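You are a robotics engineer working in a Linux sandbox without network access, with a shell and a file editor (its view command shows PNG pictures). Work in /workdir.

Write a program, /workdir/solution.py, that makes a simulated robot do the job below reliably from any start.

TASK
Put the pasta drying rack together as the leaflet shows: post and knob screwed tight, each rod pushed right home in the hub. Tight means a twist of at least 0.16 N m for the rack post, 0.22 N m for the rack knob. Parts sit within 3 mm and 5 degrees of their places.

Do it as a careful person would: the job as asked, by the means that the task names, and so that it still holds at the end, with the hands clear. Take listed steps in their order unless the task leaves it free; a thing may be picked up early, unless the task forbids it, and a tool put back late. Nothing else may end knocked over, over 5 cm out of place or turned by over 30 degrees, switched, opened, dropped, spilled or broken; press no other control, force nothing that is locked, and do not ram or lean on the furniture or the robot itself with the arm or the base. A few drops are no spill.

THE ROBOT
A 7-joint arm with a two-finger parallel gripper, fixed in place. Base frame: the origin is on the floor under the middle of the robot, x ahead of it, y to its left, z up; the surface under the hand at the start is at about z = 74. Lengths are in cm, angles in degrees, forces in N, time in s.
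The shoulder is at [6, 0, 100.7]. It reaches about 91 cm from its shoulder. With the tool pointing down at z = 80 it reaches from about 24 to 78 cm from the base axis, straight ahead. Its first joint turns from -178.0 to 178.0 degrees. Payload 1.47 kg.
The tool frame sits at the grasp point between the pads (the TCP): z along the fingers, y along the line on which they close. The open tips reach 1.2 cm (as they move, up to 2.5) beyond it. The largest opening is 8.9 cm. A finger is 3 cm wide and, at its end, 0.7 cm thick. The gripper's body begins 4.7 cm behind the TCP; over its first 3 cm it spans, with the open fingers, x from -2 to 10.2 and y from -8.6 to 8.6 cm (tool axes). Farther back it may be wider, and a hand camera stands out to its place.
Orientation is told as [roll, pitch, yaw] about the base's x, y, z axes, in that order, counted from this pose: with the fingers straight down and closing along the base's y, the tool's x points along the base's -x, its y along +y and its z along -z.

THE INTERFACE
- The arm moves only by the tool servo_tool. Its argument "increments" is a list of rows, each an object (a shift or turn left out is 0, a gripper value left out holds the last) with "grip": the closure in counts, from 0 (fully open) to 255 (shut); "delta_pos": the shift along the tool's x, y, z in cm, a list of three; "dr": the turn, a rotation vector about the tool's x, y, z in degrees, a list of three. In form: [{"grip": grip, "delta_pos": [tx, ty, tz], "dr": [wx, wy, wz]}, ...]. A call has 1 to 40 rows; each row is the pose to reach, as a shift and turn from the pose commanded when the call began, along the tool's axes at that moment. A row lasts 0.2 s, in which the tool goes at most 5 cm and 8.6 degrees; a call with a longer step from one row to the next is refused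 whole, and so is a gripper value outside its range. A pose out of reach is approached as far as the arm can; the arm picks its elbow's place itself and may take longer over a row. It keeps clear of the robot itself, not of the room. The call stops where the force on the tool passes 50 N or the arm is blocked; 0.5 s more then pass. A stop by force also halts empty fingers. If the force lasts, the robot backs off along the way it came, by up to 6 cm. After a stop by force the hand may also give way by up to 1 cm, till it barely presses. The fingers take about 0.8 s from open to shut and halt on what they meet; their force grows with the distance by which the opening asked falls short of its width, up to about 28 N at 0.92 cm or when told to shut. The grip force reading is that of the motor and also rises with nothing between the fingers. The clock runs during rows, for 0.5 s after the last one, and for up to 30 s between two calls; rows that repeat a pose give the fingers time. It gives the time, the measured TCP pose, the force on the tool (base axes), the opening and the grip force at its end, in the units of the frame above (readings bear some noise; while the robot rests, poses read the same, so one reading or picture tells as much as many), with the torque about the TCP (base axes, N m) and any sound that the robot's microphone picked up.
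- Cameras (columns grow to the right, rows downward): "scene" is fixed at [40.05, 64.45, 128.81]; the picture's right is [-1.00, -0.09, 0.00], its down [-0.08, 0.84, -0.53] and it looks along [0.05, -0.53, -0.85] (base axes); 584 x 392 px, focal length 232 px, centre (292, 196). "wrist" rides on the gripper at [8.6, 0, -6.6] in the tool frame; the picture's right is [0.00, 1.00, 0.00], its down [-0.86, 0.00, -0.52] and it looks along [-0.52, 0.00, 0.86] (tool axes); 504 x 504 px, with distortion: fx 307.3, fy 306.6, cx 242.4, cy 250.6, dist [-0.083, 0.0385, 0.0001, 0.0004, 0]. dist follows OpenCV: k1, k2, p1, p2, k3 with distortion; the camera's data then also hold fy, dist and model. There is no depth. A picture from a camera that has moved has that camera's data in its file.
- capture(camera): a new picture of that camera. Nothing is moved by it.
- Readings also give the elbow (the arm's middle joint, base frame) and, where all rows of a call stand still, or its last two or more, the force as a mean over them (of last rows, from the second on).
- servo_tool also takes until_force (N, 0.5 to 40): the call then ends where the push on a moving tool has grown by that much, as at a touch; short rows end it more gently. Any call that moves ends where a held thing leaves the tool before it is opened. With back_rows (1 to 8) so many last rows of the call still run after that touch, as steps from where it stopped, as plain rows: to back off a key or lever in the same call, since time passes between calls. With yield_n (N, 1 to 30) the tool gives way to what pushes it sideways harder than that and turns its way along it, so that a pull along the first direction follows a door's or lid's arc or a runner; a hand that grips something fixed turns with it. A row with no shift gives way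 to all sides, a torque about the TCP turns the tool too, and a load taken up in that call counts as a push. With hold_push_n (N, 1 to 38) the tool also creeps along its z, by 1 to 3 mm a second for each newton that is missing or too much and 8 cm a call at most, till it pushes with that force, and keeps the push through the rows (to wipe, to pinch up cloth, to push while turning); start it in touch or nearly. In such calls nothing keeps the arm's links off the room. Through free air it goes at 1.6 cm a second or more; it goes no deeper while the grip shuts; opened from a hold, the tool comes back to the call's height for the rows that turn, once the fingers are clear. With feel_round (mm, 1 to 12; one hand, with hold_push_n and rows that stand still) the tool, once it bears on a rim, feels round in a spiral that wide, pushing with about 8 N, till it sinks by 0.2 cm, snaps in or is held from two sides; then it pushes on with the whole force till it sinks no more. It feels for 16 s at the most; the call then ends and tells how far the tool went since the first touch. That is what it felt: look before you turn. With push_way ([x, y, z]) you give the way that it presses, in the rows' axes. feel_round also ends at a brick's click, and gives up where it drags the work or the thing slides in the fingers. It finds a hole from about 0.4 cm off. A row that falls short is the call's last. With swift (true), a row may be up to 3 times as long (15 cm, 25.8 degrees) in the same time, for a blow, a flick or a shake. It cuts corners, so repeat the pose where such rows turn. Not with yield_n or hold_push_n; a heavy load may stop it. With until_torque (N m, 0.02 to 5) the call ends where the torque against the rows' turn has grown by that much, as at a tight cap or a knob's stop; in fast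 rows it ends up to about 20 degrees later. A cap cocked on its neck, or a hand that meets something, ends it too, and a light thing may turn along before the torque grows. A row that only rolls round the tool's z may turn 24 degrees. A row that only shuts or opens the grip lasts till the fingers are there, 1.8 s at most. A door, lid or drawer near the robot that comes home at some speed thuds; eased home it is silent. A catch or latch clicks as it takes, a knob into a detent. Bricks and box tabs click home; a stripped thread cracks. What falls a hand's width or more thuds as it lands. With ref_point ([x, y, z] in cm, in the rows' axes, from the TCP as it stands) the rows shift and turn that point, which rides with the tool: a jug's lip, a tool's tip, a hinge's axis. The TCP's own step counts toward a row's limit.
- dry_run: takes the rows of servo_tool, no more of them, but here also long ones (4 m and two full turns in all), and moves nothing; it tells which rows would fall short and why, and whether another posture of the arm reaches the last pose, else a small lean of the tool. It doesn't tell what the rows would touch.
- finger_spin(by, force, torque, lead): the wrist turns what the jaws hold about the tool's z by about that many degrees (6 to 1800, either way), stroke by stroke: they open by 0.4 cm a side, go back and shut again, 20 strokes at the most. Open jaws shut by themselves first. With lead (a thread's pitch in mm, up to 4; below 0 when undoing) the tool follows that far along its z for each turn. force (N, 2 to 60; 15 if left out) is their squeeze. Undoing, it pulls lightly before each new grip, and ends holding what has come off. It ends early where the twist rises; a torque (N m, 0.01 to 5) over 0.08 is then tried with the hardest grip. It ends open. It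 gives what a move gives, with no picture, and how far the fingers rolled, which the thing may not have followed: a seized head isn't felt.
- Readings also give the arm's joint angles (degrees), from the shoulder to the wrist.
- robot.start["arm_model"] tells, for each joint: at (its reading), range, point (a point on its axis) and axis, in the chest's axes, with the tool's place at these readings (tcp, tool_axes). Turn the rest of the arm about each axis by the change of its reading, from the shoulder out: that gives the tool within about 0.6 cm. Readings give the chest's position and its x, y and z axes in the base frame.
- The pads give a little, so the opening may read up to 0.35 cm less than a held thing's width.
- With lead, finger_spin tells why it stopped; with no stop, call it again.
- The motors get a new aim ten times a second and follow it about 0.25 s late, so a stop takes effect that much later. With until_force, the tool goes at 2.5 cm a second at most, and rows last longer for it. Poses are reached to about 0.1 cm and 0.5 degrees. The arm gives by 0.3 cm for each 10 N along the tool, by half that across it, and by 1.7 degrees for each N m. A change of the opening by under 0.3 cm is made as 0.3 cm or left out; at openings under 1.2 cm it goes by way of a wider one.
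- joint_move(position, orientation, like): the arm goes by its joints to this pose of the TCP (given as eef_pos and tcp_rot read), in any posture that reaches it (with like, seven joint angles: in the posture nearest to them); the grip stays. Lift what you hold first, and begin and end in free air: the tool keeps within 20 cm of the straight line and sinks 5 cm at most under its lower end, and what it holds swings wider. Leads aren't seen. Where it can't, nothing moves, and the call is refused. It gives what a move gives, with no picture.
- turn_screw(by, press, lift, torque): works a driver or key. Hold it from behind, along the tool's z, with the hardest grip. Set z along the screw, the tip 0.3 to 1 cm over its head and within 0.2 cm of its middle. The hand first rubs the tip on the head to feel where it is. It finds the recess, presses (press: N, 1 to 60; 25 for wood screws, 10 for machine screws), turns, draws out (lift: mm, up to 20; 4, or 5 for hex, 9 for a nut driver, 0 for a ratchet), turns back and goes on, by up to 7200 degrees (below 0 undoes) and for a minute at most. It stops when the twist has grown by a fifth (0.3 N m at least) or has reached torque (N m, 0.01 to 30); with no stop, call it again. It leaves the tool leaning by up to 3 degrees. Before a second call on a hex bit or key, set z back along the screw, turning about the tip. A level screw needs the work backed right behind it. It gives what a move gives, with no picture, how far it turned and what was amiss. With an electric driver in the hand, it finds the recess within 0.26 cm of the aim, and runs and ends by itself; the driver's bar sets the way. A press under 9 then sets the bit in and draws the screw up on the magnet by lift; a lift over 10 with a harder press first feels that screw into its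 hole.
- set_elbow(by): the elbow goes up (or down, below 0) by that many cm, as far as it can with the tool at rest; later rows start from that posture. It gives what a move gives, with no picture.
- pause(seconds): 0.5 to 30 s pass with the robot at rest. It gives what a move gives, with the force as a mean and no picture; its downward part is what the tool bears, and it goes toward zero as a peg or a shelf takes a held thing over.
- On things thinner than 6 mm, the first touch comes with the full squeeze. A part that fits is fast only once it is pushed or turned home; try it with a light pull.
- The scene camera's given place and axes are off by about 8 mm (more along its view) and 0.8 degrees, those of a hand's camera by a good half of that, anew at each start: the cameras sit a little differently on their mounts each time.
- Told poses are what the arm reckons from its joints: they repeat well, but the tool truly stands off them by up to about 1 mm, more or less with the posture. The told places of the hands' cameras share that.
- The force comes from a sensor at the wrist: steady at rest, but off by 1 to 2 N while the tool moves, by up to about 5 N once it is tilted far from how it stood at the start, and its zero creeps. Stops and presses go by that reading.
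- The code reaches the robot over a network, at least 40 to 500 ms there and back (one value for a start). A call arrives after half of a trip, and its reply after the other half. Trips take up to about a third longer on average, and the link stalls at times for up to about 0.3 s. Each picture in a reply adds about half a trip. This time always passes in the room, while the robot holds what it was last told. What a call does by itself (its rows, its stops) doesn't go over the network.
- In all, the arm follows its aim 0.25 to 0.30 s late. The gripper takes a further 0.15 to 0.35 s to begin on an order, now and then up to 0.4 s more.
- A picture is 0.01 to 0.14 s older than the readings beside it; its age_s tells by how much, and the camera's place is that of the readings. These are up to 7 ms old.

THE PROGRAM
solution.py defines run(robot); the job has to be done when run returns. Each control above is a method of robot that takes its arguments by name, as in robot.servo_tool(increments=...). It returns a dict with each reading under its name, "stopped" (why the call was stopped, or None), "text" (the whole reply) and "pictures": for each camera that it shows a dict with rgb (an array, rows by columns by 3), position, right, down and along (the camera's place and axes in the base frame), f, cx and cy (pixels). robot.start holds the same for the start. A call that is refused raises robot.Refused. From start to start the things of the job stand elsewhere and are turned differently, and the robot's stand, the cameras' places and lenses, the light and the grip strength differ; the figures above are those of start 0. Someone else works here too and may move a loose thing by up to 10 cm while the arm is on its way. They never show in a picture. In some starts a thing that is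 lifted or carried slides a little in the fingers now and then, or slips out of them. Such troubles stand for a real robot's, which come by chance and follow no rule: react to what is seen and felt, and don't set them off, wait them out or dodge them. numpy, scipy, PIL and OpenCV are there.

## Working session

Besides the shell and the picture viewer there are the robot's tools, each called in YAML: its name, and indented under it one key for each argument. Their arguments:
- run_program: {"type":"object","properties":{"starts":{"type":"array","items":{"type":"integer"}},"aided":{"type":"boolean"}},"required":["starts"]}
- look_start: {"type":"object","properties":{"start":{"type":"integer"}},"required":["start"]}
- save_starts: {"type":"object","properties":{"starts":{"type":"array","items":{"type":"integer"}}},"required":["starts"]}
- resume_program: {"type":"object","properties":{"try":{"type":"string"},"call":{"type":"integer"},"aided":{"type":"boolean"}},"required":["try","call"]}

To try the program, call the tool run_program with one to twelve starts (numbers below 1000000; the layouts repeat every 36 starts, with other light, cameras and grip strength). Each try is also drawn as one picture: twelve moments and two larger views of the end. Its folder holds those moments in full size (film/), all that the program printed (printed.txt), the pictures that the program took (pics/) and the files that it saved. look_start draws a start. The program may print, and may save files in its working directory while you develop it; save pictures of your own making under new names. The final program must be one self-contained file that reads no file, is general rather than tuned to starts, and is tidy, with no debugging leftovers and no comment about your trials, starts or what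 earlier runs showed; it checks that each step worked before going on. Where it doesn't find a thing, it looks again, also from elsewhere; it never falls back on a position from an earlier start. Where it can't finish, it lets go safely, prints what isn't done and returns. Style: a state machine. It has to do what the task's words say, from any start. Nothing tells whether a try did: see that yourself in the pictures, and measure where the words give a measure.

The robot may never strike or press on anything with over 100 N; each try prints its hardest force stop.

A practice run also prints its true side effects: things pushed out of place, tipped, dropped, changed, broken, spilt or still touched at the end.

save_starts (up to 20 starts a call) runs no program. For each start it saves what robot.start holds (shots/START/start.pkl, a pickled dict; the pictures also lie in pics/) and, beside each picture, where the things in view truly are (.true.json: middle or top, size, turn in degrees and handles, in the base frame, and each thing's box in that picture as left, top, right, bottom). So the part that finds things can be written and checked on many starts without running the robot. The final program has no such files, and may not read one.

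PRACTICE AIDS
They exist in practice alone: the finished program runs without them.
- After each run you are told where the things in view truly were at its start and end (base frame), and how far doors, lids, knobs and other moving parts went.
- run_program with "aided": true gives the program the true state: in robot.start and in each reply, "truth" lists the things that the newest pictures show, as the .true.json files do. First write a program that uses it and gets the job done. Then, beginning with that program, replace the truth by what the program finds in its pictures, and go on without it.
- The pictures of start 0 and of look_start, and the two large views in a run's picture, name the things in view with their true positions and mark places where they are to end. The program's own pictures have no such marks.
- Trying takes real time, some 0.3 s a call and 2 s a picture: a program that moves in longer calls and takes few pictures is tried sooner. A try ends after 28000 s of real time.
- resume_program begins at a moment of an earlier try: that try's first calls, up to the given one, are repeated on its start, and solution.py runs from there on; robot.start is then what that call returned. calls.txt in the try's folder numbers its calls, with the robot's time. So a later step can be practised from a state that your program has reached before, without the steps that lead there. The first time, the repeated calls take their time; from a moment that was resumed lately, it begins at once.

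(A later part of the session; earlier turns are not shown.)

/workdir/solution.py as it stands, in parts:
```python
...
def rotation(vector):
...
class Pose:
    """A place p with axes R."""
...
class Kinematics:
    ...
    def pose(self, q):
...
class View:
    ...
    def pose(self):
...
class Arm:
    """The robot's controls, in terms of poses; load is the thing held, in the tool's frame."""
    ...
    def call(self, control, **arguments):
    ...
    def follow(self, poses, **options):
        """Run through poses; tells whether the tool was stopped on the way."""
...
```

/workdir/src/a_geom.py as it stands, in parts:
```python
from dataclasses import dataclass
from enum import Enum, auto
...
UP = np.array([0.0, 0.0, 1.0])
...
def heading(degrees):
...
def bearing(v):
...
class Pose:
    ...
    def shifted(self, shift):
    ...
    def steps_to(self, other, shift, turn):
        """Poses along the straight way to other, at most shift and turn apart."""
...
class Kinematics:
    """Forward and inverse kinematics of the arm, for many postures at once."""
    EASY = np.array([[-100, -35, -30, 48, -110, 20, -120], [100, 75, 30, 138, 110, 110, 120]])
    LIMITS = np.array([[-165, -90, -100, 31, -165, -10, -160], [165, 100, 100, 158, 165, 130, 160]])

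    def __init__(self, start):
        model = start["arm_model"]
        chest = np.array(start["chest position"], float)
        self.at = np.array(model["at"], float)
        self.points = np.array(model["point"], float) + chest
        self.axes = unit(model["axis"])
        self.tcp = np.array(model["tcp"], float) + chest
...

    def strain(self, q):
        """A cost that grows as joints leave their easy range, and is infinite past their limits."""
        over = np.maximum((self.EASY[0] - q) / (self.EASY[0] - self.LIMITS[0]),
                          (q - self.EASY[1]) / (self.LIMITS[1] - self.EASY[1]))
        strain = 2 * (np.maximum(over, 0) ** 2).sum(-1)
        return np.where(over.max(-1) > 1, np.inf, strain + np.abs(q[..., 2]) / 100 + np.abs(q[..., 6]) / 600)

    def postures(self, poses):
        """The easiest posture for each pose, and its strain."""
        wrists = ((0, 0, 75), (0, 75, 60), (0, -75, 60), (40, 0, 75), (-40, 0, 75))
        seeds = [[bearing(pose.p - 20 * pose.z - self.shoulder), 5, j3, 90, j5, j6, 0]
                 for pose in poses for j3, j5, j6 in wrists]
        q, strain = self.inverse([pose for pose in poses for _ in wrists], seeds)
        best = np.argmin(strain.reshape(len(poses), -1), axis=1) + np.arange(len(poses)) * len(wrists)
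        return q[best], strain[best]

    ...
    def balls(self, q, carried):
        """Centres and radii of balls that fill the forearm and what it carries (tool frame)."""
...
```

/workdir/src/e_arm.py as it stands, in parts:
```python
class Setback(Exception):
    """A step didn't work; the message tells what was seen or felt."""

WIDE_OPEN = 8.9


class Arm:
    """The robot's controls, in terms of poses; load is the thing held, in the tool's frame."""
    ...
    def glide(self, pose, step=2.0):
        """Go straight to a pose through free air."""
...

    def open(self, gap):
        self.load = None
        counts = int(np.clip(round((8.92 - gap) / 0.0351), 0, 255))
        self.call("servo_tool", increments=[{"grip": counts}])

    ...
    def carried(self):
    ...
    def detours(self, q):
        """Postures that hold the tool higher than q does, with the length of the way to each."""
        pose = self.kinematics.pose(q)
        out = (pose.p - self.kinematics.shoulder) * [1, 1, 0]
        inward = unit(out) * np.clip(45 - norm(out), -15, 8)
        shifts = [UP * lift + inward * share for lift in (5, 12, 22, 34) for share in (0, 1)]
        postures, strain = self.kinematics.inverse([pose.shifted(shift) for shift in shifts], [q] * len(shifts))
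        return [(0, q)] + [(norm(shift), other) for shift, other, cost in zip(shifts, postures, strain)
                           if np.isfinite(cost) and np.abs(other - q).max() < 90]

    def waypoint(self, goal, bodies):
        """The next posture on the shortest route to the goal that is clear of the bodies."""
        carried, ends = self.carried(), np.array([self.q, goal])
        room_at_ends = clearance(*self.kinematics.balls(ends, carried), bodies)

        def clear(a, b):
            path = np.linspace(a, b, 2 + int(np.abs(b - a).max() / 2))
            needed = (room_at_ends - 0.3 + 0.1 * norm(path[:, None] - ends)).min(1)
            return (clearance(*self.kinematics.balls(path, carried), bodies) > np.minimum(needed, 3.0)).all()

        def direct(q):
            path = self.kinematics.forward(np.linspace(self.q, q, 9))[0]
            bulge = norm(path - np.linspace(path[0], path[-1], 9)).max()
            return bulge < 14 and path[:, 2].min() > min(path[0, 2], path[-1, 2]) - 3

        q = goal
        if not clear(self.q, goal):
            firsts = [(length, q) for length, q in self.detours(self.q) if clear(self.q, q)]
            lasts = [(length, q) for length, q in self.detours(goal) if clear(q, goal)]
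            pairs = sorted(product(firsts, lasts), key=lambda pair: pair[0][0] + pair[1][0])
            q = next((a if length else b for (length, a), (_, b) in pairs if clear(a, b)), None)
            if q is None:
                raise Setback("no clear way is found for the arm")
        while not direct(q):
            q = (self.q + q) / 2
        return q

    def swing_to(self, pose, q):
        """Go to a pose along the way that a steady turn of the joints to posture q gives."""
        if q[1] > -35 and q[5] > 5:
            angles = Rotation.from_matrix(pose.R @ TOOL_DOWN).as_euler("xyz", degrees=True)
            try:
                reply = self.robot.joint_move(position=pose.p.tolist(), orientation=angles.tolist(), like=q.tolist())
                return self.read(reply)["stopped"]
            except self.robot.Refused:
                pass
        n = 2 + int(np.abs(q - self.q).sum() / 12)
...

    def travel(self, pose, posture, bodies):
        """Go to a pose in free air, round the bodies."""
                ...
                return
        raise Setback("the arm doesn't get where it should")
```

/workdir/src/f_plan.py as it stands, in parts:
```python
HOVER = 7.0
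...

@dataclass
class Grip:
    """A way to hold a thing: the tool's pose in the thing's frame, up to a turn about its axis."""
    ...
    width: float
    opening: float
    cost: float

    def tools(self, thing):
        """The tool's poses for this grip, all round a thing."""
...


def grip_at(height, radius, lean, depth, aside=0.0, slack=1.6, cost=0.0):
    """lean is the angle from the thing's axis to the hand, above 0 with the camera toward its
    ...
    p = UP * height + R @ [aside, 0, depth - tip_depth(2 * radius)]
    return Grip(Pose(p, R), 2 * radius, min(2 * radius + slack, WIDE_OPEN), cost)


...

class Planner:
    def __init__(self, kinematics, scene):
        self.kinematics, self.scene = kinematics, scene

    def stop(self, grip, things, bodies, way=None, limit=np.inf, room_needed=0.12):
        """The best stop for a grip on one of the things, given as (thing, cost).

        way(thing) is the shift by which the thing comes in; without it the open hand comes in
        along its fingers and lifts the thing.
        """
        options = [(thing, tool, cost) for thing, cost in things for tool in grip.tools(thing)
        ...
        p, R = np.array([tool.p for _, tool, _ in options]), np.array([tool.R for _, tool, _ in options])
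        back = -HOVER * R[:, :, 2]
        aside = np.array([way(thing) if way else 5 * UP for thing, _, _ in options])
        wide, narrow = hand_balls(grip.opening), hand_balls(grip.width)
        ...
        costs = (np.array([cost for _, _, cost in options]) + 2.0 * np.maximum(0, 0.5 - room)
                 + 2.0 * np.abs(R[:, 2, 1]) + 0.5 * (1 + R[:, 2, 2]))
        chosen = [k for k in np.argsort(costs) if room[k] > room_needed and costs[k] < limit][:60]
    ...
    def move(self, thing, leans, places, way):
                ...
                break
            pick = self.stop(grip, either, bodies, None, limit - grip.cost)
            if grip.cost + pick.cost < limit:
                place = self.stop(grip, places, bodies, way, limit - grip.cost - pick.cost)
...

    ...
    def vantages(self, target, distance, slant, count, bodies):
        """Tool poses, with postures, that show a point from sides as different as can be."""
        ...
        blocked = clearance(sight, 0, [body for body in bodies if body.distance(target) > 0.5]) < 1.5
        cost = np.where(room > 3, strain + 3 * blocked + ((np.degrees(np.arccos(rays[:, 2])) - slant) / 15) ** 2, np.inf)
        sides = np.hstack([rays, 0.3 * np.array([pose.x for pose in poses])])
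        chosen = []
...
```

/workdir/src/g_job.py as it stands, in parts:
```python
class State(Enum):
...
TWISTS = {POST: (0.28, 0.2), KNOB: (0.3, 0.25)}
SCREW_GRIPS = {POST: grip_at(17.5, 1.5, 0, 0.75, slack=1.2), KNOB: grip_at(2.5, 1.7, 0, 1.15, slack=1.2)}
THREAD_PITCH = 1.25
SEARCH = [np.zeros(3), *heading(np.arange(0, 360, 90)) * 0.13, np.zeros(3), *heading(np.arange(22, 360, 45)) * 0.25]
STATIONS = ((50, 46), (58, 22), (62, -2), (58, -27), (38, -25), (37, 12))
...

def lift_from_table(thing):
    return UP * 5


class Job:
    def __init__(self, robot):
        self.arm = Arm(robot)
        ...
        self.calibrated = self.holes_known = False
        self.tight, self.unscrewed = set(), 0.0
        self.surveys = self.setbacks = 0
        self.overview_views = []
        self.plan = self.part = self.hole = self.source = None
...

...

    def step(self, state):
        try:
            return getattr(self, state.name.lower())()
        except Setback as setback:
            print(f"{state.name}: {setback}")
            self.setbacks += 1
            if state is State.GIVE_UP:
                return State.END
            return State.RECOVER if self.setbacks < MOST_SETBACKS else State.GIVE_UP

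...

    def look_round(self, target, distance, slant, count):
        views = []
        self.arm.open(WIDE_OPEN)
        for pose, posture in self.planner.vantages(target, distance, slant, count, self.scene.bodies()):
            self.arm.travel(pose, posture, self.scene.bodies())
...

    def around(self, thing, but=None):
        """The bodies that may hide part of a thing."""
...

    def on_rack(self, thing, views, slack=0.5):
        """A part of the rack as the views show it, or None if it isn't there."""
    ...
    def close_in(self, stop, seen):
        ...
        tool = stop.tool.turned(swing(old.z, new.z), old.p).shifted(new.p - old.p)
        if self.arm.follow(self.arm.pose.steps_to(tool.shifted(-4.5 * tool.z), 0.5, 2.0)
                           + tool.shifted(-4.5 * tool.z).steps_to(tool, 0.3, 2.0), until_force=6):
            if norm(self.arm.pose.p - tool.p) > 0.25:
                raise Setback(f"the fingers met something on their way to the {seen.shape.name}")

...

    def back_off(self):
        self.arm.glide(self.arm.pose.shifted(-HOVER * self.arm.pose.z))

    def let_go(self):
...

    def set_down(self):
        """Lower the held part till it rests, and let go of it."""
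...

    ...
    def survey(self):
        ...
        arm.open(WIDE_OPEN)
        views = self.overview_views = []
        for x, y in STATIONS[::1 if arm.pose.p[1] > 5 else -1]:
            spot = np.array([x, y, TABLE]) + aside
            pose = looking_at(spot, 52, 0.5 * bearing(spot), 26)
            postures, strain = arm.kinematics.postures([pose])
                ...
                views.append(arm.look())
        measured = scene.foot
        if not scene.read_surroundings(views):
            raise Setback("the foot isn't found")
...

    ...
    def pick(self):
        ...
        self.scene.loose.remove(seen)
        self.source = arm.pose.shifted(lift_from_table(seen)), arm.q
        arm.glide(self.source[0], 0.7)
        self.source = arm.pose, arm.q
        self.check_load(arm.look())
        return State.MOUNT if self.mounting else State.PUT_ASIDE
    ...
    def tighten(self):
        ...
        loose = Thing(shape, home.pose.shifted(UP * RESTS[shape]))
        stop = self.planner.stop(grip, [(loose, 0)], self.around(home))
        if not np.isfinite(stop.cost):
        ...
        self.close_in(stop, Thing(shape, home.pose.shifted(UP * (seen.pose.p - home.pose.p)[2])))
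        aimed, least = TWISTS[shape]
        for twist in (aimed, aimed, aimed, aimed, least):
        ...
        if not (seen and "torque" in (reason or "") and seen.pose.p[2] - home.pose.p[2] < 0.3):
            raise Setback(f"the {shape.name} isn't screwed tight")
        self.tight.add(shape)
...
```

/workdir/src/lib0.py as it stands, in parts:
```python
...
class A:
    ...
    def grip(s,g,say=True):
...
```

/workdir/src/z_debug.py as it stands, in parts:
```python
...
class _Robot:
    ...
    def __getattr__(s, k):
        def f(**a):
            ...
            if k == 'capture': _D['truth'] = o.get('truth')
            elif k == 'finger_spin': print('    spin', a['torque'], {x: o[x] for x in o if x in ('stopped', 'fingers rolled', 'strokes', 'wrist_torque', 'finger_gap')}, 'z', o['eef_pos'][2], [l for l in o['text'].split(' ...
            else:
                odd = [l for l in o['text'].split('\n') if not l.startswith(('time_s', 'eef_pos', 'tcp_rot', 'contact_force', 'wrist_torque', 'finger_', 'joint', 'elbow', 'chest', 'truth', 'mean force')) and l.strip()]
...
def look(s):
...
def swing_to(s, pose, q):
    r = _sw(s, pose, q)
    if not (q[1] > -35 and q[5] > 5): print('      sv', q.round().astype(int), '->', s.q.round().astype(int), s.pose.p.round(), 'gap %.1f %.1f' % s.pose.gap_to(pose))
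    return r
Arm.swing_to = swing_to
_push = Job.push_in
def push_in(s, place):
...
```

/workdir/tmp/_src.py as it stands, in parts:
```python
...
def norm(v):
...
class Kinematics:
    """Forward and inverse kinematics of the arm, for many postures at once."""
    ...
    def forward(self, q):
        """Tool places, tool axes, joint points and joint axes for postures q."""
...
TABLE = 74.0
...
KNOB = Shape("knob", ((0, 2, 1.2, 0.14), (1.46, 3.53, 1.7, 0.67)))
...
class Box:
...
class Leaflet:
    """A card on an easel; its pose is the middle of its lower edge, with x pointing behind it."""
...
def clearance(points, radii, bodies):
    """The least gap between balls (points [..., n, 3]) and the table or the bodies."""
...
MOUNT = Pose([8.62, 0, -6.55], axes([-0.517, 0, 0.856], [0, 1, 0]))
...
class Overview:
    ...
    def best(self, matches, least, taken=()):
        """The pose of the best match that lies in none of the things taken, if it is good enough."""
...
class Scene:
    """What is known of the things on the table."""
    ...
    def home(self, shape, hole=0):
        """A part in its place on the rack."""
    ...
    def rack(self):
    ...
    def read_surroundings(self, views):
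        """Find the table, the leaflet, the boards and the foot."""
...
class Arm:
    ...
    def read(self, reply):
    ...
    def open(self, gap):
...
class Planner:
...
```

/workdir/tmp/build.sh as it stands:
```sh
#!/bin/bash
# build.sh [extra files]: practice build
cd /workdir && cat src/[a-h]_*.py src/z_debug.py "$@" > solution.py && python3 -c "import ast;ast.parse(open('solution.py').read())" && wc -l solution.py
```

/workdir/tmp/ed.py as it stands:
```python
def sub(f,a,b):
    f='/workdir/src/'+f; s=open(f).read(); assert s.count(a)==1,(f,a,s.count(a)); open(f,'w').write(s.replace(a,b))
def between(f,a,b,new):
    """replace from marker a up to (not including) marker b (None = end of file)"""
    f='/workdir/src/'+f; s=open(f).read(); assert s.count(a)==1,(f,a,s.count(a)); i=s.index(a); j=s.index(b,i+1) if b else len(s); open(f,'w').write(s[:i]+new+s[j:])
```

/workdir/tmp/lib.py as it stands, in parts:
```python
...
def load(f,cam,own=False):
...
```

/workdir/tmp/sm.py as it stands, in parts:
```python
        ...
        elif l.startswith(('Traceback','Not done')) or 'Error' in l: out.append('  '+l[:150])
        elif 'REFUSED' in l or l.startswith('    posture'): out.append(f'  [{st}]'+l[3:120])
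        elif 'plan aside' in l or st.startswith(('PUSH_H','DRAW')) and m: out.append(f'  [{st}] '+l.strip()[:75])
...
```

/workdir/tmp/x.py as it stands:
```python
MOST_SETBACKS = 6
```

```bash
cd /workdir && cat > tmp/t1.py <<'E'
exec(open('/workdir/tmp/lib.py').read())
K=Kinematics(pickle.load(open('shots/18/start.pkl','rb')))
M=np.array([-11.5,17])
def dm(q):
    P=K.forward(q)[2]; return min(norm(P[:,2,:2]-M).min(),99), norm(P[:,3,:2]-M).min()
for s in (20,1,3):
    L=pickle.load(open(f'runs/018_start{s}/log.pkl','rb'))
    print(s,len(L))
    for r in L:
        r=list(r.values()) if isinstance(r,dict) else r
        q0,q=np.array(r[0]),np.array(r[1]); got=r[2]
        ok=got is not None and not isinstance(got,str) and np.abs(np.array(got)-q).max()<12
        if not ok or q[1]<-30 or q[5]<5: print('  ',q0.round().astype(int),q.round().astype(int),'OK' if ok else (np.round(got).astype(int) if got is not None and not isinstance(got,str) else str(r[-1])[:50]),'end %.0f %.0f'%dm(q),'path %.0f %.0f'%dm(np.linspace(q0,q,20)))
E
python3 tmp/t1.py; grep -n "spin" runs/019_start1/printed.txt | cut -c1-230
```

```text
20 110
   [  4 -22   4  98 -29  77 -75] [ -7 -33   3  90   6  75  -7] OK end 15 17 path 15 17
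   [ -6 -20  -1 110  -6  82 -54] [  3 -39  -1 104   5  63 -11] OK end 18 18 path 17 18
   [-12 -26   0  95 -17  72 -27] [ 34 -67 -40 114 -59  43  86] [ 56 -48 -38  79 122 -60 -96] end 33 34 path 15 18
   [ 56 -48 -38  79 122 -60 -96] [  27  -37  -29  105   95  -22 -117] [ 11 -29 -34  92 176 -14 168] end 25 26 path 25 26
   [-20  -2  -4  99  18  68  18] [  -2  -73    0  106  -11   92 -139] [-20  -2  -4  99  18  68  18] end 19 19 path 14 14
   [-20  -2  -4  99  18  68  18] [ 22   0 -24  84  58  88 -87] [ -8   1   5  83  58  88 -86] end 24 29 path 23 28
   [ 21 -10   7  86  21  76  15] [-50 -65   0 125   2  96 -68] [ 21 -10   7  86  21  76  15] end 3 2 path 1 1
   [ 17 -26   4 114  33  73 -17] [-16 -33  13  99  29  79   1] OK end 13 14 path 13 14
   [-14 -33  12  99  28  78   2] [-10 -39  11 104   6  80 -30] OK end 14 14 path 13 14
   [-11 -39  12 104   6  80 -31] [ -8 -36   7 117  -6  94  16] OK end 15 15 path 14 14
   [ -8 -37   7 118  -6  94  16] [-18 -34   4 107  -4  79  63] OK end 12 14 path 12 14
   [-18 -34   4 107  -4  79  64] [  1 -37   0 119  23  93  91] OK end 17 18 path 12 14
   [  1 -37   0 119  23  93  92] [-13 -48   0 115  33  78  10] OK end 13 13 path 13 13
   [-13 -48   0 115  32  78  10] [-28 -52   0 129  22  64  26] [-13 -48   0 115  32  78  10] end 7 8 path 7 8
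   [ -6   6   0  80  10  64 -12] [  11  -36    0  138   21   36 -121] OK end 20 20 path 19 20
   [  12  -36   -1  138   20   36 -119] [ 27 -31  -1 108  -1  41 -12] OK end 24 23 path 21 20
   [ 26 -30   0 108  -1  41 -12] [ -4 -42   0 115   5  38 -58] OK end 16 16 path 16 16
   [-10 -24   0 109  24  55 -88] [-12 -30 -15  96  33  65 -97] OK end 14 18 path 14 18
   [-28 -19  -9 110  47  53  -9] [-67 -51  37 137  63  33  29] [-28 -19  -9 110  47  53  -9] end 10 13 path 7 11
   [12  0 -1 91 20 94 -6] [-65 -47  15 106  20 107 152] [12  0 -1 91 20 94 -6] end 9 11 path 7 10
   [-26 -20   3 112   2  84  53] [ 55 -75   0 136 -47 105 129] [ 36 -46   2 120 141 -84 -54] end 40 39 path 14 17
   [ 36 -46   2 120 141 -84 -54] [  6 -41 -12 134  84 -21 -69] [ -12  -37   -4  126  120  -10 -100] end 19 20 path 19 20
   [ -12  -37   -4  126  120  -10 -100] [-11 -36  -2 118  57  25  -2] OK end 14 15 path 13 15
   [-12 -36  -1 118  58  25  -2] [ -2 -32  -7 119  22  33  -1] OK end 17 18 path 13 15
   [ -3 -12 -16  85  38  49  61] [ -60  -42    0  143  -31   30 -123] OK end 8 10 path 7 10
   [ -58  -42   -2  142  -34   30 -121] [-49 -53  -1 144 -24  41 -84] [ -58  -42   -2  142  -34   30 -121] end 2 4 path 2 4
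   [ -58  -42   -2  142  -34   30 -121] [-13 -45  -1 112 -40  66 -89] OK end 13 13 path 4 8
   [-28 -29   0 112 -29  62  23] [-32 -32  13 123  -5  49  69] OK end 10 13 path 10 13
   [ -9 -20  15  92 -23  59  64] [ 37 -67   0  92  19 117 -71] [ -9 -20  15  92 -23  59  64] end 33 32 path 17 18
   [-22 -27   4 106  -8  84  30] [ 51 -33   0 130  39  25 -48] OK end 30 28 path 13 17
   [ -57  -22    1   91    7  119 -122] [  -7  -41    0   92   18  104 -105] OK end 15 15 path 10 13
   [  -6  -41    0   92   18  103 -104] [  1 -39   0 107  32  95 -97] OK end 17 18 path 15 15
   [  0 -39   1 107  33  95 -98] [-15 -37  -6 103  44  71 -41] OK end 12 15 path 12 15
   [-29 -24 -11 121  40  62  32] [-23 -32  -6 127  31  49 -37] OK end 11 15 path 11 15
   [-23 -32  -6 127  32  49 -37] [-32 -37  -4 117  42  44   8] OK end 8 12 path 8 12
   [-27 -23   6 100  39  62 -12] [-34 -40  -2 117  37  79  29] OK end 7 10 path 7 10
1 110
   [-97 -50  65 123  44  86 132] [-76 -31  39 113   3  72 101] OK end 14 19 path 14 19
   [-74 -30  38 113   2  72 102] [-38 -45  13  93  19  77  23] [-74 -30  38 113   2  72 102] end 4 7 path 4 7
   [ -2  -3  18  82 -14  44 -27] [-27 -37   0 122  22  23 142] [-54 -39  16 119  51  33 124] end 9 12 path 9 12
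   [-54 -39  16 119  51  33 124] [-32 -48  11 126  41  54  49] [-54 -39  16 119  51  33 124] end 5 7 path 4 7
   [ 21 -11  13 108 -29  75  -8] [ -40  -59   20   82   40  101 -141] [ 21 -11  13 108 -29  75  -8] end 2 2 path 2 2
   [ 29 -26  16  88 -26  90  56] [ 9 25  0 56 21 44 -7] [ 29 -26  16  88 -26  90  56] end 33 37 path 23 22
   [ 29 -26  16  88 -26  90  56] [ 26 -43   9  87  11  95  -1] [ 29 -26  16  88 -26  90  56] end 26 24 path 24 22
   [-16  -5   0  98  13  39 -65] [ -5 -35   0 122  41 109  30] OK end 15 17 path 15 17
   [ -5 -35   0 122  41 108  30] [  9 -50   9 118  30 108  47] OK end 21 19 path 15 17
   [  9 -50   9 118  30 108  48] [-21 -50  19 124  38 109  27] [  9 -50   9 118  30 108  48] end 10 9 path 10 9
   [-1 -6 14 80 -5 82 93] [ 15 -75  31 118  16 114  64] [-1 -6 14 80 -5 82 93] end 26 23 path 18 17
   [12  0  5 71 -8 68 73] [ 19 -32   8  84   9  85 -68] OK end 22 21 path 21 21
   [-14  26  -2  50 -10 108  39] [-66 -31   0 122   7  36 127] OK end 12 15 path 12 15
   [-42 -28   3 114 -35  56  59] [-27 -57 -16 141  37 101   4] [-42 -28   3 114 -35  56  59] end 7 9 path 6 8
   [-42 -28   3 114 -35  56  59] [ -4 -41  -6 127 -40  52  35] OK end 16 17 path 10 14
   [ -5 -41  -6 127 -40  52  34] [ 12 -45  12 132  -1  60  25] OK end 22 20 path 15 16
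   [ 12 -45  12 132  -1  60  25] [  7 -42   7 123  19  51  28] OK end 20 18 path 20 18
   [  8 -28  -3 107  12  43 -30] [  32  -42    0  120  -47   34 -120] OK end 27 26 path 19 20
   [  31  -42    0  120  -46   34 -121] [   7  -34    0  115  -45   66 -103] OK end 19 19 path 19 19
   [   8  -34   -1  114  -45   67 -102] [ -7 -56  11 114 -39  68 -60] [ 18 -52   7 112 -57  83 -49] end 15 14 path 15 14
   [ 18 -52   7 112 -57  83 -49] [  1 -39  10 112 -39  89 -19] OK end 17 17 path 17 17
   [  1 -38  10 112 -39  90 -18] [ 25 -41   6 115   2  80 -13] OK end 25 23 path 17 17
   [ 24 -41   6 115   2  80 -13] [ 16 -38  -1 125  -4  66 -31] OK end 22 21 path 22 21
   [ 16 -38  -1 125  -3  66 -32] [-18 -45  -1 102 -15  68 -58] OK end 11 12 path 11 12
   [-19 -45  -1 102 -14  68 -59] [  4 -31   0 104  15  77  23] OK end 18 19 path 10 12
   [  4 -31   0 104  15  77  23] [ 22 -39 -14 104  23  82  49] OK end 24 24 path 18 19
   [-36 -21 -12  80  52 116  14] [ 14 -45 -37  64 -34  97 -97] OK end 22 24 path 13 17
   [  6  22  -3  47 -12  85 -31] [  51  -45    0  133   15   47 -114] OK end 34 31 path 23 24
   [  52  -45    0  133   14   47 -113] [  9 -32  -4 125  10  63  -7] OK end 20 20 path 20 20
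   [ 13 -10   5  98   9  89  36] [ 20 -44   0 134 -45  32  97] [ 46 -46 -14 132 -66  47 109] end 24 23 path 21 21
   [ 24 -21   2 128 -59  30  80] [ 38 -41   1 116 -60  49  83] OK end 29 27 path 23 23
   [  1 -25  10 127 -53  77  27] [ -5 -64  35 112  30 100 121] [  1 -25  10 127 -53  77  27] end 17 13 path 17 13
3 110
   [-18 -18  13  93 -32  96 -30] [-39 -36  14  94   1  93   0] OK end 7 11 path 7 11
   [ 28   7  20  62 -55  87  57] [ 17 -45   2 139 -58  81  39] OK end 23 22 path 22 21
   [ 15 -45   3 139 -57  80  38] [-19 -31   2 101 -28  85 -22] OK end 13 15 path 13 15
   [ 19 -17   2 116 -24  58 -41] [ -6 -36  11 132 -40  69  36] OK end 15 15 path 15 15
   [ 46 -17  14 104 -16  56 -67] [ 46 -33   9  91   7  72 -42] OK end 29 26 path 26 23
   [ 30 -27   7 110 -37  90 -33] [ 37 -36 -11 127 -44  67 -22] OK end 28 27 path 24 23
   [-39 -23  12 104  68  97 126] [ -7 -36  15 102  44  98  42] OK end 15 15 path 12 14
   [ -6 -36  15 102  43  98  42] [ -7 -41  24 109   4  86  60] OK end 15 13 path 15 13
   [ -6 -41  24 109   5  86  59] [ 18 -38  14 101   4  66  -6] OK end 23 20 path 15 13
   [ 19 -38  14 102   4  66  -6] [  7 -43  21  99 -10  87  25] OK end 20 17 path 20 17
   [ 26 -18  14 109   6  92  -5] [ -8 -41   0 109   0  51  36] OK end 14 15 path 14 15
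   [-18 -19   0 110 -16 118 -34] [-34 -38   0  97  10 113   0] OK end 7 11 path 7 11
   [-32 -39   0  97  10 112   2] [-28 -36   2 120  19  86  61] OK end 9 13 path 7 11
   [ 32  -2  14  90  -4  65 -33] [-43 -35  15 109  10  30  75] OK end 8 12 path 8 12
   [-42 -34  15 109   9  30  76] [ -4 -36 -15  83  21 106 107] OK end 16 18 path 8 12
   [ -5 -36 -14  83  22 106 106] [ 30 -49 -22  87 -63 102  46] OK end 28 28 path 15 18
   [ 18  -2   0  74   2  83 -29] [-21 -38 -11  89  -4 119  40] OK end 11 14 path 11 14
   [-22 -38 -11  89  -3 119  40] [-30 -61   0 145 -55 108  31] [-22 -38 -11  89  -3 119  40] end 7 6 path 7 6
   [-22 -38 -11  89  -3 119  40] [ -1 -47  -3  86  -2 108  38] OK end 17 17 path 10 13
   [ -2 -47  -3  86  -1 108  38] [ 13 -58   0 105 -12  87  26] OK end 24 22 path 17 17
   [ 40 -24  -9 110  -1  52 -40] [-58   1  32  79  49  44 119] [-43   1  16  78  50  45 118] end 25 30 path 20 22
   [-43   1  16  78  50  45 118] [-68 -48   0 123 -33 116 110] [-43   1  16  78  50  45 118] end 10 11 path 9 11
   [-30  -4  23  86  54  72  48] [ -8 -44   0 111  66  96  66] OK end 15 15 path 13 15
   [ -6 -44   0 111  66  95  66] [ 18 -40   0 103  41  71   5] OK end 23 22 path 15 15
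   [ 18 -40   0 104  41  71   5] [ 22 -42   0 109  25  90 -49] OK end 24 23 path 23 22
   [ -54  -29  -19   86  -18   72 -103] [-52 -44 -12 105 -19  72 -69] [ -54  -29  -19   86  -18   72 -103] end 5 8 path 5 8
   [ -54  -29  -19   86  -18   72 -103] [-29 -33 -12 111 -27  73 -69] OK end 10 14 path 9 14
   [-37 -13  -2  92  33  78 -67] [  3 -68   0 144   8  89  57] OK end 21 20 path 11 13
   [36 11 20 43 -4 98 61] [ -9 -55   0 112 -24  96 -33] OK end 15 14 path 15 14
   [ -9 -55   0 113 -24  96 -33] [-47 -72   0 151   1  68  39] [ -9 -55   0 113 -24  96 -33] end 4 2 path 3 2
   [ -9 -55   0 113 -24  96 -33] [ -9 -38   0 128 -28  71  -2] OK end 14 15 path 14 14
   [-10 -38   0 128 -28  71  -3] [ -8 -45  13 113 -22  72 -62] OK end 15 14 path 14 14
   [ 30 -18  -4 120  46  64  -5] [  13  -34   27   75   53  110 -112] [ 30 -18  -4 120  46  64  -5] end 21 18 path 21 18
   [ 30 -18  -4 120  46  64  -5] [ -8 -39  -3  93  25  80 -62] OK end 14 15 path 14 15
   [ 16 -18 -24 113 -27  47  56] [-11 -39  25 107  36  65 -40] OK end 13 12 path 13 12
   [ -44  -12    1   88  -55   49 -102] [-54 -63   0  98  63 108  67] [ 64 -19   7  55 143 -94 -49] end 5 4 path 4 4
   [ 64 -19   7  55 143 -94 -49] [ 61   0   4  92  83 -16 -31] [ 64 -19   7  55 143 -94 -49] end 24 23 path 24 23
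   [ 64 -19   7  55 143 -94 -49] [ 32  -6  20  90 101  -9  28] [ 64 -19   7  55 143 -94 -49] end 24 23 path 24 23
   [ 64 -19   7  55 143 -94 -49] [ 30  -1   4  80 100 -31 -77] [ 64 -19   7  55 143 -94 -49] end 24 26 path 24 24
   [ 64 -19   7  55 143 -94 -49] [ 48  -2  15  94 113 -25   3] OK end 24 23 path 24 23
   [ 20 -23  -8 122  52  67 -16] [ 14 -43  -4 108  22  77 -44] OK end 22 21 path 22 21
   [ 30 -28  -2  90  10  84  -4] [  -1  -61    0  148  -56   73 -128] OK end 18 17 path 18 17
   [  0 -17  -2  89 -40  66  -6] [ 17 -37 -11 114 -22  77 -32] OK end 22 22 path 19 21
   [ 16 -37 -10 114 -21  77 -32] [-23 -35 -16 112 -63  27  81] OK end 11 14 path 11 14
57:    spin 0.28 {'stopped': None, 'wrist_torque': [-0.09, -0.06, -0.01], 'finger_gap': 4.47, 'fingers rolled': 1060.0, 'strokes': 7} z 97.01 []
58:    spin 0.28 {'stopped': 'the twist at the wrist rose to the torque asked for', 'wrist_torque': [-0.08, -0.05, -0.01], 'finger_gap': 4.47, 'fingers rolled': 351.0, 'strokes': 4} z 96.9 []
147:    spin 0.3 {'stopped': None, 'wrist_torque': [-0.04, -0.03, 0.0], 'finger_gap': 4.99, 'fingers rolled': 1060.0, 'strokes': 7} z 104.19 []
148:    spin 0.3 {'stopped': None, 'wrist_torque': [-0.02, -0.03, -0.01], 'finger_gap': 4.89, 'fingers rolled': 900.0, 'strokes': 6} z 103.89 []
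149:    spin 0.3 {'stopped': 'the twist at the wrist rose to the torque asked for', 'wrist_torque': [0.0, 0.02, -0.01], 'finger_gap': 4.89, 'fingers rolled': 208.0, 'strokes': 4} z 103.95 []
```

```bash
cd /workdir && sed -n 49,60p runs/020_start18/calls.txt
cat > tmp/e1.py <<'E'
def run(robot):
    arm = Arm.__new__(Arm); arm.robot = robot; arm.load = None; arm.read(robot.start)
    print(arm.q, arm.pose.p)
    def roll(a):
        arm.follow([Pose(arm.pose.p, arm.pose.R @ rotation([0, 0, t])) for t in np.linspace(0, a, 2 + int(abs(a) / 15))[1:]])
        print('rolled', a, arm.q)
    def spin(by):
        o = arm.call('finger_spin', by=by, force=28, torque=.28, lead=1.25)
        print('spin', by, o['stopped'], o['fingers rolled'], o['strokes'], o['time_s'], arm.q, arm.pose.p)
    roll(-90)
    spin(450)
    roll(-90 - arm.q[6])
    spin(200)
    roll(-90 - arm.q[6])
    spin(1800)
    spin(1800)
E
cat src/[a-h]_*.py tmp/e1.py > solution.py
```

```text
49 87.9 s capture
50 88.8 s servo_tool
51 90.4 s joint_move
52 91.6 s joint_move
53 91.7 s capture
54 96.7 s servo_tool
55 164.5 s finger_spin
56 189.7 s finger_spin
57 190.5 s servo_tool
58 190.6 s capture
59 191.9 s servo_tool
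60 192.7 s servo_tool
```

resume_program:
  try: "020_start18"
  call: 54
  aided: true

```text
start 18: the program ran to its end; ended at 204 s after 7 calls; force stops 0; side effects: none; picture: runs/021_start18/film.png
truly, at the start (base frame, cm): marble foot middle [39.7, 7.3, 76.5], turned 78.0 degrees; rack hub middle [28.8, -14.9, 77.1], turned -115.0 degrees; drying rod middle [43.7, 50.0, 76.6], turned 68.0 degrees; drying rod middle [42.2, 46.3, 76.6], turned 68.0 degrees; drying rod middle [40.8, 42.5, 76.6], turned 68.0 degrees; drying rod middle [39.3, 38.8, 76.6], turned 68.0 degrees; drying rod middle [37.8, 35.1, 76.6], turned 68.0 degrees; drying rod middle [36.4, 31.4, 76.6], turned 68.0 degrees; rack post middle [47.3, -4.3, 75.5], turned -89.0 degrees; rack knob middle [23.7, -30.5, 75.8], turned 112.0 degrees; hub board middle [36.2, -20.2, 75.9], turned -100.0 degrees; pasta rack leaflet middle [67.2, 17.6, 87.3], turned -88.0 degrees
truly, at the end (base frame, cm): marble foot middle [39.7, 7.3, 76.5], turned 78.0 degrees; rack hub middle [28.8, -14.9, 77.1], turned -115.0 degrees; drying rod middle [43.7, 50.0, 76.6], turned 68.0 degrees; drying rod middle [42.2, 46.3, 76.6], turned 68.0 degrees; drying rod middle [40.8, 42.5, 76.6], turned 68.0 degrees; drying rod middle [39.3, 38.8, 76.6], turned 68.0 degrees; drying rod middle [37.8, 35.1, 76.6], turned 68.0 degrees; drying rod middle [36.4, 31.4, 76.6], turned 68.0 degrees; rack post middle [39.7, 7.3, 89.4], turned 104.0 degrees; rack knob middle [23.7, -30.5, 75.8], turned 112.0 degrees; pasta rack leaflet middle [67.2, 17.6, 87.3], turned -88.0 degrees; hub board middle [36.2, -20.2, 75.9], turned -100.0 degrees; rod board middle [40.0, 40.8, 75.3], turned -112.0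 degrees
[ 1.230e+01 -2.450e+01 -1.000e-01  1.397e+02  1.000e-01  6.480e+01
 -2.800e+00] [39.71  7.31 97.24]
rolled -90 [ 27.5 -25.  -13.5 139.5  -6.4  65.2 -87. ]
spin 450 None 450.0 3 120.7 [-22.1 -28.3  30.  139.3  15.1  66.6 163.6] [39.78  7.3  97.1 ]
rolled -253.6 [ 23.1 -24.7  -9.5 139.9  -4.7  64.6 -72.3]
spin 200 None 200.0 2 134.0 [-12.5 -26.4  21.9 139.8  10.5  65.3 114.3] [39.73  7.28 97.03]
rolled -204.3 [ 23.5 -24.6 -10.  139.8  -4.8  64.7 -76.6]
spin 1800 the twist at the wrist rose to the torque asked for 739.0 6 190.9 [-10.7 -25.6  20.2 139.8   9.9  65.2 104. ] [39.75  7.29 96.84]
spin 1800 the twist at the wrist rose to the torque asked for 1.0 2 203.6 [-11.4 -25.9  20.8 139.9  10.3  65.1 107.5] [39.74  7.27 96.84]
```

```bash
cd /workdir && cat > tmp/c1.py <<'E'
exec(open('/workdir/tmp/ed.py').read())
# --- mast, limits
sub('a_geom.py','''    EASY = np.array([[-100, -35, -30,''','''    MAST = np.array([-11.5, 17.0])
    EASY = np.array([[-100, -27, -30,''')
sub('a_geom.py','[[-165, -90, -100, 31,','[[-165, -52, -100, 31,')
between('a_geom.py','    def strain(self, q):','    def postures(','''    def mast_room(self, q):
        """How far the upper arm stays from the mast on the robot's stand."""
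        return norm(self.forward(q)[2][:, 2:4, :2] - self.MAST).min(1)

    def strain(self, q):
        """A cost that grows as the arm leaves its easy range, and is infinite past its limits."""
        over = np.maximum((self.EASY[0] - q) / (self.EASY[0] - self.LIMITS[0]),
                          (q - self.EASY[1]) / (self.LIMITS[1] - self.EASY[1]))
        over = np.column_stack([over, (18 - self.mast_room(q)) / 6])
        strain = 2 * (np.maximum(over, 0) ** 2).sum(1) + np.abs(q[:, 2]) / 100 + np.abs(q[:, 6]) / 600
        return np.where(over.max(1) > 1, np.inf, strain)

''')
# --- arm
sub('e_arm.py','''

WIDE_OPEN = 8.9
''','''

class NoWay(Setback):
    """The arm can't get to a pose."""


WIDE_OPEN = 8.9
''')
sub('e_arm.py','''    def open(self, gap):''','''    def roll(self, angle):
        """Turn the hand about the line of its fingers."""
        turns = np.linspace(0, angle, 2 + int(abs(angle) / 20))[1:]
        if self.follow([self.pose @ Pose(R=rotation(UP * turn)) for turn in turns]):
            raise Setback("the hand was stopped as it turned")

    def open(self, gap):''')
between('e_arm.py','''        return [(0, q)] + [''','''    def waypoint(''','''        lifted = [(norm(shift), other) for shift, other, cost in zip(shifts, postures, strain)
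                  if np.isfinite(cost) and np.abs(other - q).max() < 90]
        raised = [(5 + 1.5 * turn, q - turn * np.eye(7)[1]) for turn in (6, 14, 25, 40) if q[1] - turn > -35]
        return [(0, q), *lifted, *raised]

''')
between('e_arm.py','''        carried, ends = self.carried()''','''        def direct(q):''','''        kinematics, carried, ends = self.kinematics, self.carried(), np.array([self.q, goal])
        room_at_ends = clearance(*kinematics.balls(ends, carried), bodies)
        off_mast = min(11.0, kinematics.mast_room(ends).min() - 0.5)

        def clear(a, b):
            path = np.linspace(a, b, 2 + int(np.abs(b - a).max() / 2))
            needed = np.minimum((room_at_ends - 0.3 + 0.1 * norm(path[:, None] - ends)).min(1), 3.0)
            return (kinematics.mast_room(path).min() > off_mast
                    and (clearance(*kinematics.balls(path, carried), bodies) > needed).all())

''')
sub('e_arm.py','path = self.kinematics.forward(np.linspace(self.q, q, 9))[0]','path = kinematics.forward(np.linspace(self.q, q, 9))[0]')
sub('e_arm.py','raise Setback("no clear way is found for the arm")','raise NoWay("no clear way is found for the arm")')
sub('e_arm.py','''raise Setback("the arm doesn't get where it should")''','''raise NoWay("the arm doesn't get where it should")''')
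sub('e_arm.py','if q[1] > -35 and q[5] > 5:','if q[5] > 5:')
sub('z_debug.py','if not (q[1] > -35 and q[5] > 5)','if not q[5] > 5')
# --- planner
sub('f_plan.py','''    opening: float
    cost: float
''','''    opening: float
    cost: float
    hover: float = HOVER
''')
sub('f_plan.py','slack=1.6, cost=0.0):','slack=1.6, cost=0.0, hover=HOVER):')
sub('f_plan.py','WIDE_OPEN), cost)','WIDE_OPEN), cost, hover)')
sub('f_plan.py','back = -HOVER * R[:, :, 2]','back = -grip.hover * R[:, :, 2]')
sub('f_plan.py','''class Planner:
    def __init__(self, kinematics, scene):
        self.kinematics, self.scene = kinematics, scene
''','''class Planner:
    """Chooses grips and viewpoints; unrest makes it try others than those that seem best."""

    def __init__(self, kinematics, scene):
        self.kinematics, self.scene = kinematics, scene
        self.unrest, self.dice = 0.0, np.random.default_rng(0)

    def whim(self, count=None):
        return self.unrest * self.dice.random(count)
''')
sub('f_plan.py','''        aside = np.array([way(thing) if way else 5 * UP for thing, _, _ in options])''','''        aside = np.array([(way or lift)(thing) for thing, _, _ in options])''')
sub('f_plan.py','def stop(self, grip, things, bodies, way=None, limit=np.inf, room_needed=0.12):','def stop(self, grip, things, bodies, way=None, limit=np.inf, lift=lift_from_table, room_needed=0.12):')
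sub('f_plan.py','''+ 0.5 * (1 + R[:, 2, 2]))''','''+ 0.5 * (1 + R[:, 2, 2]) + self.whim(len(options)))''')
sub('f_plan.py','''                break
            pick = self.stop(grip, either''','''                break
            grip.cost += self.whim()
            pick = self.stop(grip, either''')
sub('f_plan.py','''        cost = np.where(room > 3, strain + 3 * blocked + ((np.degrees(np.arccos(rays[:, 2])) - slant) / 15) ** 2, np.inf)
''','''        cost = strain + 3 * blocked + ((np.degrees(np.arccos(rays[:, 2])) - slant) / 15) ** 2
        cost = np.where(room > 3, cost + self.whim(len(poses)), np.inf)
''')
sub('g_job.py','''def lift_from_table(thing):
    return UP * 5


''','')
sub('f_plan.py','''@dataclass
class Stop:''','''def lift_from_table(thing):
    return UP * 5


@dataclass
class Stop:''')
# --- job
sub('g_job.py','KNOB: grip_at(2.5, 1.7, 0, 1.15, slack=1.2)}','\n               KNOB: grip_at(2.5, 1.7, 0, 1.15, slack=1.2, hover=4.0)}')
sub('g_job.py','THREAD_PITCH = 1.25\n','THREAD_PITCH, STROKE, MOST_STROKES = 1.25, 180, 20\n')
between('g_job.py','    def look_round(','    def around(','''    def look_round(self, target, distance, slant, count, unknown=()):
        """Views of a point, from those places that the arm can get to."""
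        views, bodies = [], [*self.scene.bodies(), *unknown]
        if self.arm.gap < WIDE_OPEN - 0.3:
            self.arm.open(WIDE_OPEN)
        for pose, posture in self.planner.vantages(target, distance, slant, count, bodies):
            try:
                self.arm.travel(pose, posture, bodies)
                views.append(self.arm.look())
            except NoWay as reason:
                print(f"A view is left out: {reason}")
        return views

''')
between('g_job.py','''        arm.open(WIDE_OPEN)
        views = self.overview_views = []''','''        measured = scene.foot''','''        views = self.overview_views = []
        for x, y in STATIONS[::1 if arm.pose.p[1] > 5 else -1]:
            views += self.look_round(np.array([x, y, TABLE]) + aside, 52, 0, 1, unknown)
''')
sub('g_job.py','if not scene.read_surroundings(views):','if not (views and scene.read_surroundings(views)):')
sub('g_job.py','''    def back_off(self):
        self.arm.glide(self.arm.pose.shifted(-HOVER * self.arm.pose.z))
''','''    def back_off(self, distance=HOVER):
        self.arm.glide(self.arm.pose.shifted(-distance * self.arm.pose.z))
''')
sub('g_job.py','''    def set_down(self):''','''    def screw(self, grip, twist):
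        """Turn the part between the open fingers, stroke by stroke; tells whether it took the twist."""
        arm, reason = self.arm, None
        middle = arm.pose
        arm.roll(-STROKE / 2)
        for _ in range(MOST_STROKES):
            reason = arm.call("finger_spin", by=STROKE, force=28, torque=twist, lead=THREAD_PITCH)["stopped"]
            if arm.gap < grip.opening - 0.3:
                arm.open(grip.opening)
            turned = (bearing(middle.R.T @ arm.pose.x) + 135) % 360 - 135
            if reason:
                arm.roll(-turned)
                return "torque asked for" in reason
            arm.roll(-turned - STROKE / 2)
        arm.roll(STROKE / 2)
        return False

    def set_down(self):''')
sub('g_job.py','stop = self.planner.stop(grip, [(loose, 0)], self.around(home))','stop = self.planner.stop(grip, [(loose, 0)], self.around(home), lift=lambda _: UP)')
between('g_job.py','''        aimed, least = TWISTS[shape]''','''            raise Setback(f"the {shape.name} isn't screwed tight")''','''        took = any(self.screw(grip, twist) for twist in TWISTS[shape])
        self.back_off(grip.hover)
        seen = self.on_rack(home, [arm.look()])
        if not (took and seen and seen.pose.p[2] - home.pose.p[2] < 0.3):
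''')
sub('g_job.py','''        if self.arm.follow(self.arm.pose.steps_to(tool.shifted(-4.5 * tool.z), 0.5, 2.0)
                           + tool.shifted(-4.5 * tool.z).steps_to(tool, 0.3, 2.0), until_force=6):
''','''        near = tool.shifted(-0.65 * norm(stop.hover.p - stop.tool.p) * tool.z)
        if self.arm.follow(self.arm.pose.steps_to(near, 0.5, 2.0) + near.steps_to(tool, 0.3, 2.0), until_force=6):
''')
sub('g_job.py','''        self.tight, self.unscrewed = set(), 0.0
        self.surveys = self.setbacks = 0
''','''        self.tight = set()
        self.surveys = self.setbacks = 0
        self.setbacks_at = Counter()
''')
sub('g_job.py','''    def step(self, state):
        try:''','''    def step(self, state):
        progress = len(self.scene.rack()) + len(self.tight)
        self.planner.unrest = np.clip(self.setbacks_at[progress] - 1, 0, 2)
        try:''')
sub('g_job.py','''            self.setbacks += 1
            if state is State.GIVE_UP''','''            self.setbacks += 1
            self.setbacks_at[progress] += 1
            if state is State.GIVE_UP''')
sub('a_geom.py','from dataclasses','from collections import Counter\nfrom dataclasses')
sub('g_job.py','''        self.source = arm.pose.shifted(lift_from_table(seen)), arm.q
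        arm.glide(self.source[0], 0.7)
        self.source = arm.pose, arm.q
''','''        self.source = pick.hover, pick.posture
        arm.glide(arm.pose.shifted(lift_from_table(seen)), 0.7)
''')
E
python3 tmp/c1.py && cat tmp/p1.py
```

```text
exec(open('/workdir/tmp/lib.py').read())
st=pickle.load(open('shots/5/start.pkl','rb')); kin=Kinematics(st)
for s in (3,5,6,7,8,9,14,16,18,21,23,30):
    f=f'tmp/scene{s}.pkl'
    cam=Camera(); vs=[load(f'runs/014_start{s}/s{i}.pkl',cam) for i in range(4)]
    sc=Scene(kin.shoulder); sc.read_surroundings(vs); sc.read_parts(vs)
    tr={t['name'].split()[-1]:t for v in vs for t in v.truth}
    pl=Planner(kin,sc); print('==',s,sc.foot.pose.p)
    for shape in (POST,HUB,KNOB):
        t=[x for x in sc.loose if x.shape is shape][0]; sc.loose.remove(t)
        z=t.pose.z
        if shape is not POST and tr[shape.name]['tilt'] in(0,180): z=UP*(1 if tr[shape.name]['tilt']==0 else -1)
        if shape is POST and abs(z[2])<.04: z=z*[1,1,0]
        t=Thing.around(shape,np.r_[t.middle[:2],tr[shape.name]['centre'][2]],z); sc.loose.append(t)
        t0=time.time(); m=pl.move(t,MOUNTING_LEANS[shape],[(sc.home(shape),0)],lambda th:UP*8); how='direct'
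        if m is None:
            how='aside'; r=pl.rests(t,False); m=pl.move(t,ANY_LEAN,r,lambda th:UP*5); how+=str(len(r))
        if m is None: print(shape.name,'NONE %.1f'%(time.time()-t0))
        else:
            g,a,b=m; print(shape.name,how,'%.1fs'%(time.time()-t0),'grip',g.pose.p,'lean %.0f'%np.degrees(np.arctan2(-g.pose.z[0],-g.pose.z[2])),'open %.1f'%g.opening,'cost %.1f %.1f %.1f'%(g.cost,a.cost,b.cost),a.posture.round().astype(int),b.posture.round().astype(int),b.thing.middle.round() if how!='direct' else '')
        sc.loose.remove(t); sc.stack.append(shape)
```

```bash
cd /workdir && cat > tmp/c2.py <<'E'
exec(open('/workdir/tmp/ed.py').read())
sub('g_job.py','''        self.source = pick.hover, pick.posture
        arm.glide(arm.pose.shifted(lift_from_table(seen)), 0.7)
''','''        self.source = arm.pose.shifted(lift_from_table(seen)), arm.q
        arm.glide(self.source[0], 0.7)
''')
sub('g_job.py','''            try:
                self.arm.travel(pose, posture, bodies)
                views.append(self.arm.look())
            except NoWay as reason:
                print(f"A view is left out: {reason}")
        return views
''','''            with suppress(NoWay):
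                self.arm.travel(pose, posture, bodies)
                views.append(self.arm.look())
        if not views:
            raise NoWay("no place to look from is reached")
        return views
''')
sub('g_job.py','''            views += self.look_round(np.array([x, y, TABLE]) + aside, 52, 0, 1, unknown)
''','''            with suppress(NoWay):
                views += self.look_round(np.array([x, y, TABLE]) + aside, 52, 0, 1, unknown)
''')
sub('a_geom.py','from dataclasses','from contextlib import suppress\nfrom dataclasses')
sub('z_debug.py','_push = Job.push_in','''_tr = Arm.travel
def travel(s, pose, q, bodies):
    try: return _tr(s, pose, q, bodies)
    except NoWay as e: print('    NOWAY', e, s.q.round().astype(int), np.round(q).astype(int)); raise
Arm.travel = travel
_push = Job.push_in''')
sub('z_debug.py',"""            elif k == 'finger_spin': print('    spin', a['torque'], {x: o[x] for x in o if x in ('stopped', 'fingers rolled', 'strokes', 'wrist_torque', 'finger_gap')}, 'z', o['eef_pos'][2], [l for l in o['text'].split('\\n') if ':' not in l][:3])""",
"""            elif k == 'finger_spin': print('    spin', a['torque'], o['stopped'], o.get('fingers rolled'), o.get('strokes'), 'gap', o['finger_gap'], o['eef_pos'], np.round(o['joint angles']).astype(int), [l for l in o['text'].split('\\n') if ':' not in l or 'sound' in l][:3])""")
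E
python3 tmp/c2.py && sed -i "s/elif 'REFUSED' in l or/elif 'REFUSED' in l or 'NOWAY' in l or/" tmp/sm.py && cat > tmp/t1.py <<'E'
exec(open('/workdir/tmp/lib.py').read())
st=pickle.load(open('shots/5/start.pkl','rb')); kin=Kinematics(st); sc=Scene(kin.shoulder); pl=Planner(kin,sc)
unknown=[Box(Pose(), (44, -60, TABLE), (110, 70, TABLE + Leaflet.HEIGHT))]
for n in range(3):
  aside = heading(115 * n) * 7 * (n > 0)
  for x,y in STATIONS:
    t=time.time()
    for p,q in pl.vantages(np.array([x,y,TABLE])+aside,52,0,1,sc.bodies()+unknown): print(x,y,p.p.round(),p(MOUNT.p).round(),q.round(),'mast %.0f'%kin.mast_room(q)[0],'%.2f'%(time.time()-t))
E
python3 tmp/t1.py
```

```text
50 46 [ 46.  42. 116.] [ 50.  46. 126.] [46.  1.  0. 92.  0. 62.  0.] mast 24 0.07
58 22 [ 53.  20. 116.] [ 57.  22. 126.] [ 23. -13.   0. 107.   0.  61.   0.] mast 23 0.06
62 -2 [ 56.  -2. 116.] [ 61.  -2. 126.] [ -2. -13.   0. 108.   0.  61.   0.] mast 20 0.06
58 -27 [ 53. -24. 116.] [ 57. -27. 126.] [-27.  -9.   0. 103.   0.  61.   0.] mast 20 0.06
38 -25 [ 41. -20. 116.] [ 38. -24. 126.] [-15. -11.  -0.  99. -24.  97. 101.] mast 20 0.05
37 12 [ 34.  17. 116.] [ 37.  13. 126.] [ 49. -24.   0. 110. -24. 101. 105.] mast 26 0.07
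50 46 [ 44.  48. 116.] [ 47.  52. 126.] [52.  7.  0. 85.  0. 63. -0.] mast 24 0.08
58 22 [ 50.  25. 116.] [ 54.  28. 126.] [ 30. -12.   0. 107.   0.  61.   0.] mast 23 0.07
62 -2 [ 53.   4. 116.] [ 58.   4. 126.] [  5. -19.   0. 113.   0.  61.   0.] mast 20 0.07
58 -27 [ 51. -17. 116.] [ 55. -20. 126.] [-16. -16.  -0. 110. -12.  65.  30.] mast 18 0.06
38 -25 [ 37. -13. 116.] [ 35. -18. 126.] [ -5. -21.   0. 108. -24. 100. 105.] mast 17 0.05
37 12 [ 36.  13. 116.] [ 34.  18. 126.] [   5.  -23.   -0.  109.   24.  101. -105.] mast 19 0.06
50 46 [ 42.  37. 116.] [ 45.  40. 126.] [ 46. -12.   0. 107.   0.  61.   0.] mast 24 0.08
58 22 [ 48.  15. 116.] [ 53.  16. 126.] [ 19. -24.   0. 117.   0.  62.   0.] mast 22 0.07
62 -2 [ 52.  -7. 116.] [ 57.  -7. 126.] [ -6. -21.  -2. 115.  -1.  61.   1.] mast 17 0.06
58 -27 [ 49. -29. 116.] [ 53. -32. 126.] [-34. -11.   0. 105.   0.  61.   0.] mast 19 0.07
38 -25 [ 37. -26. 116.] [ 34. -30. 126.] [-25. -11.  -0.  99. -25.  97. 101.] mast 19 0.05
37 12 [ 32.  12. 116.] [ 32.   7. 126.] [ 43. -23.   0. 108. -20. 110. 125.] mast 25 0.04
```

```bash
cd /workdir && echo "MOST_SETBACKS = 8" > tmp/x.py && tmp/build.sh tmp/x.py
```

```text
1631 solution.py
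```

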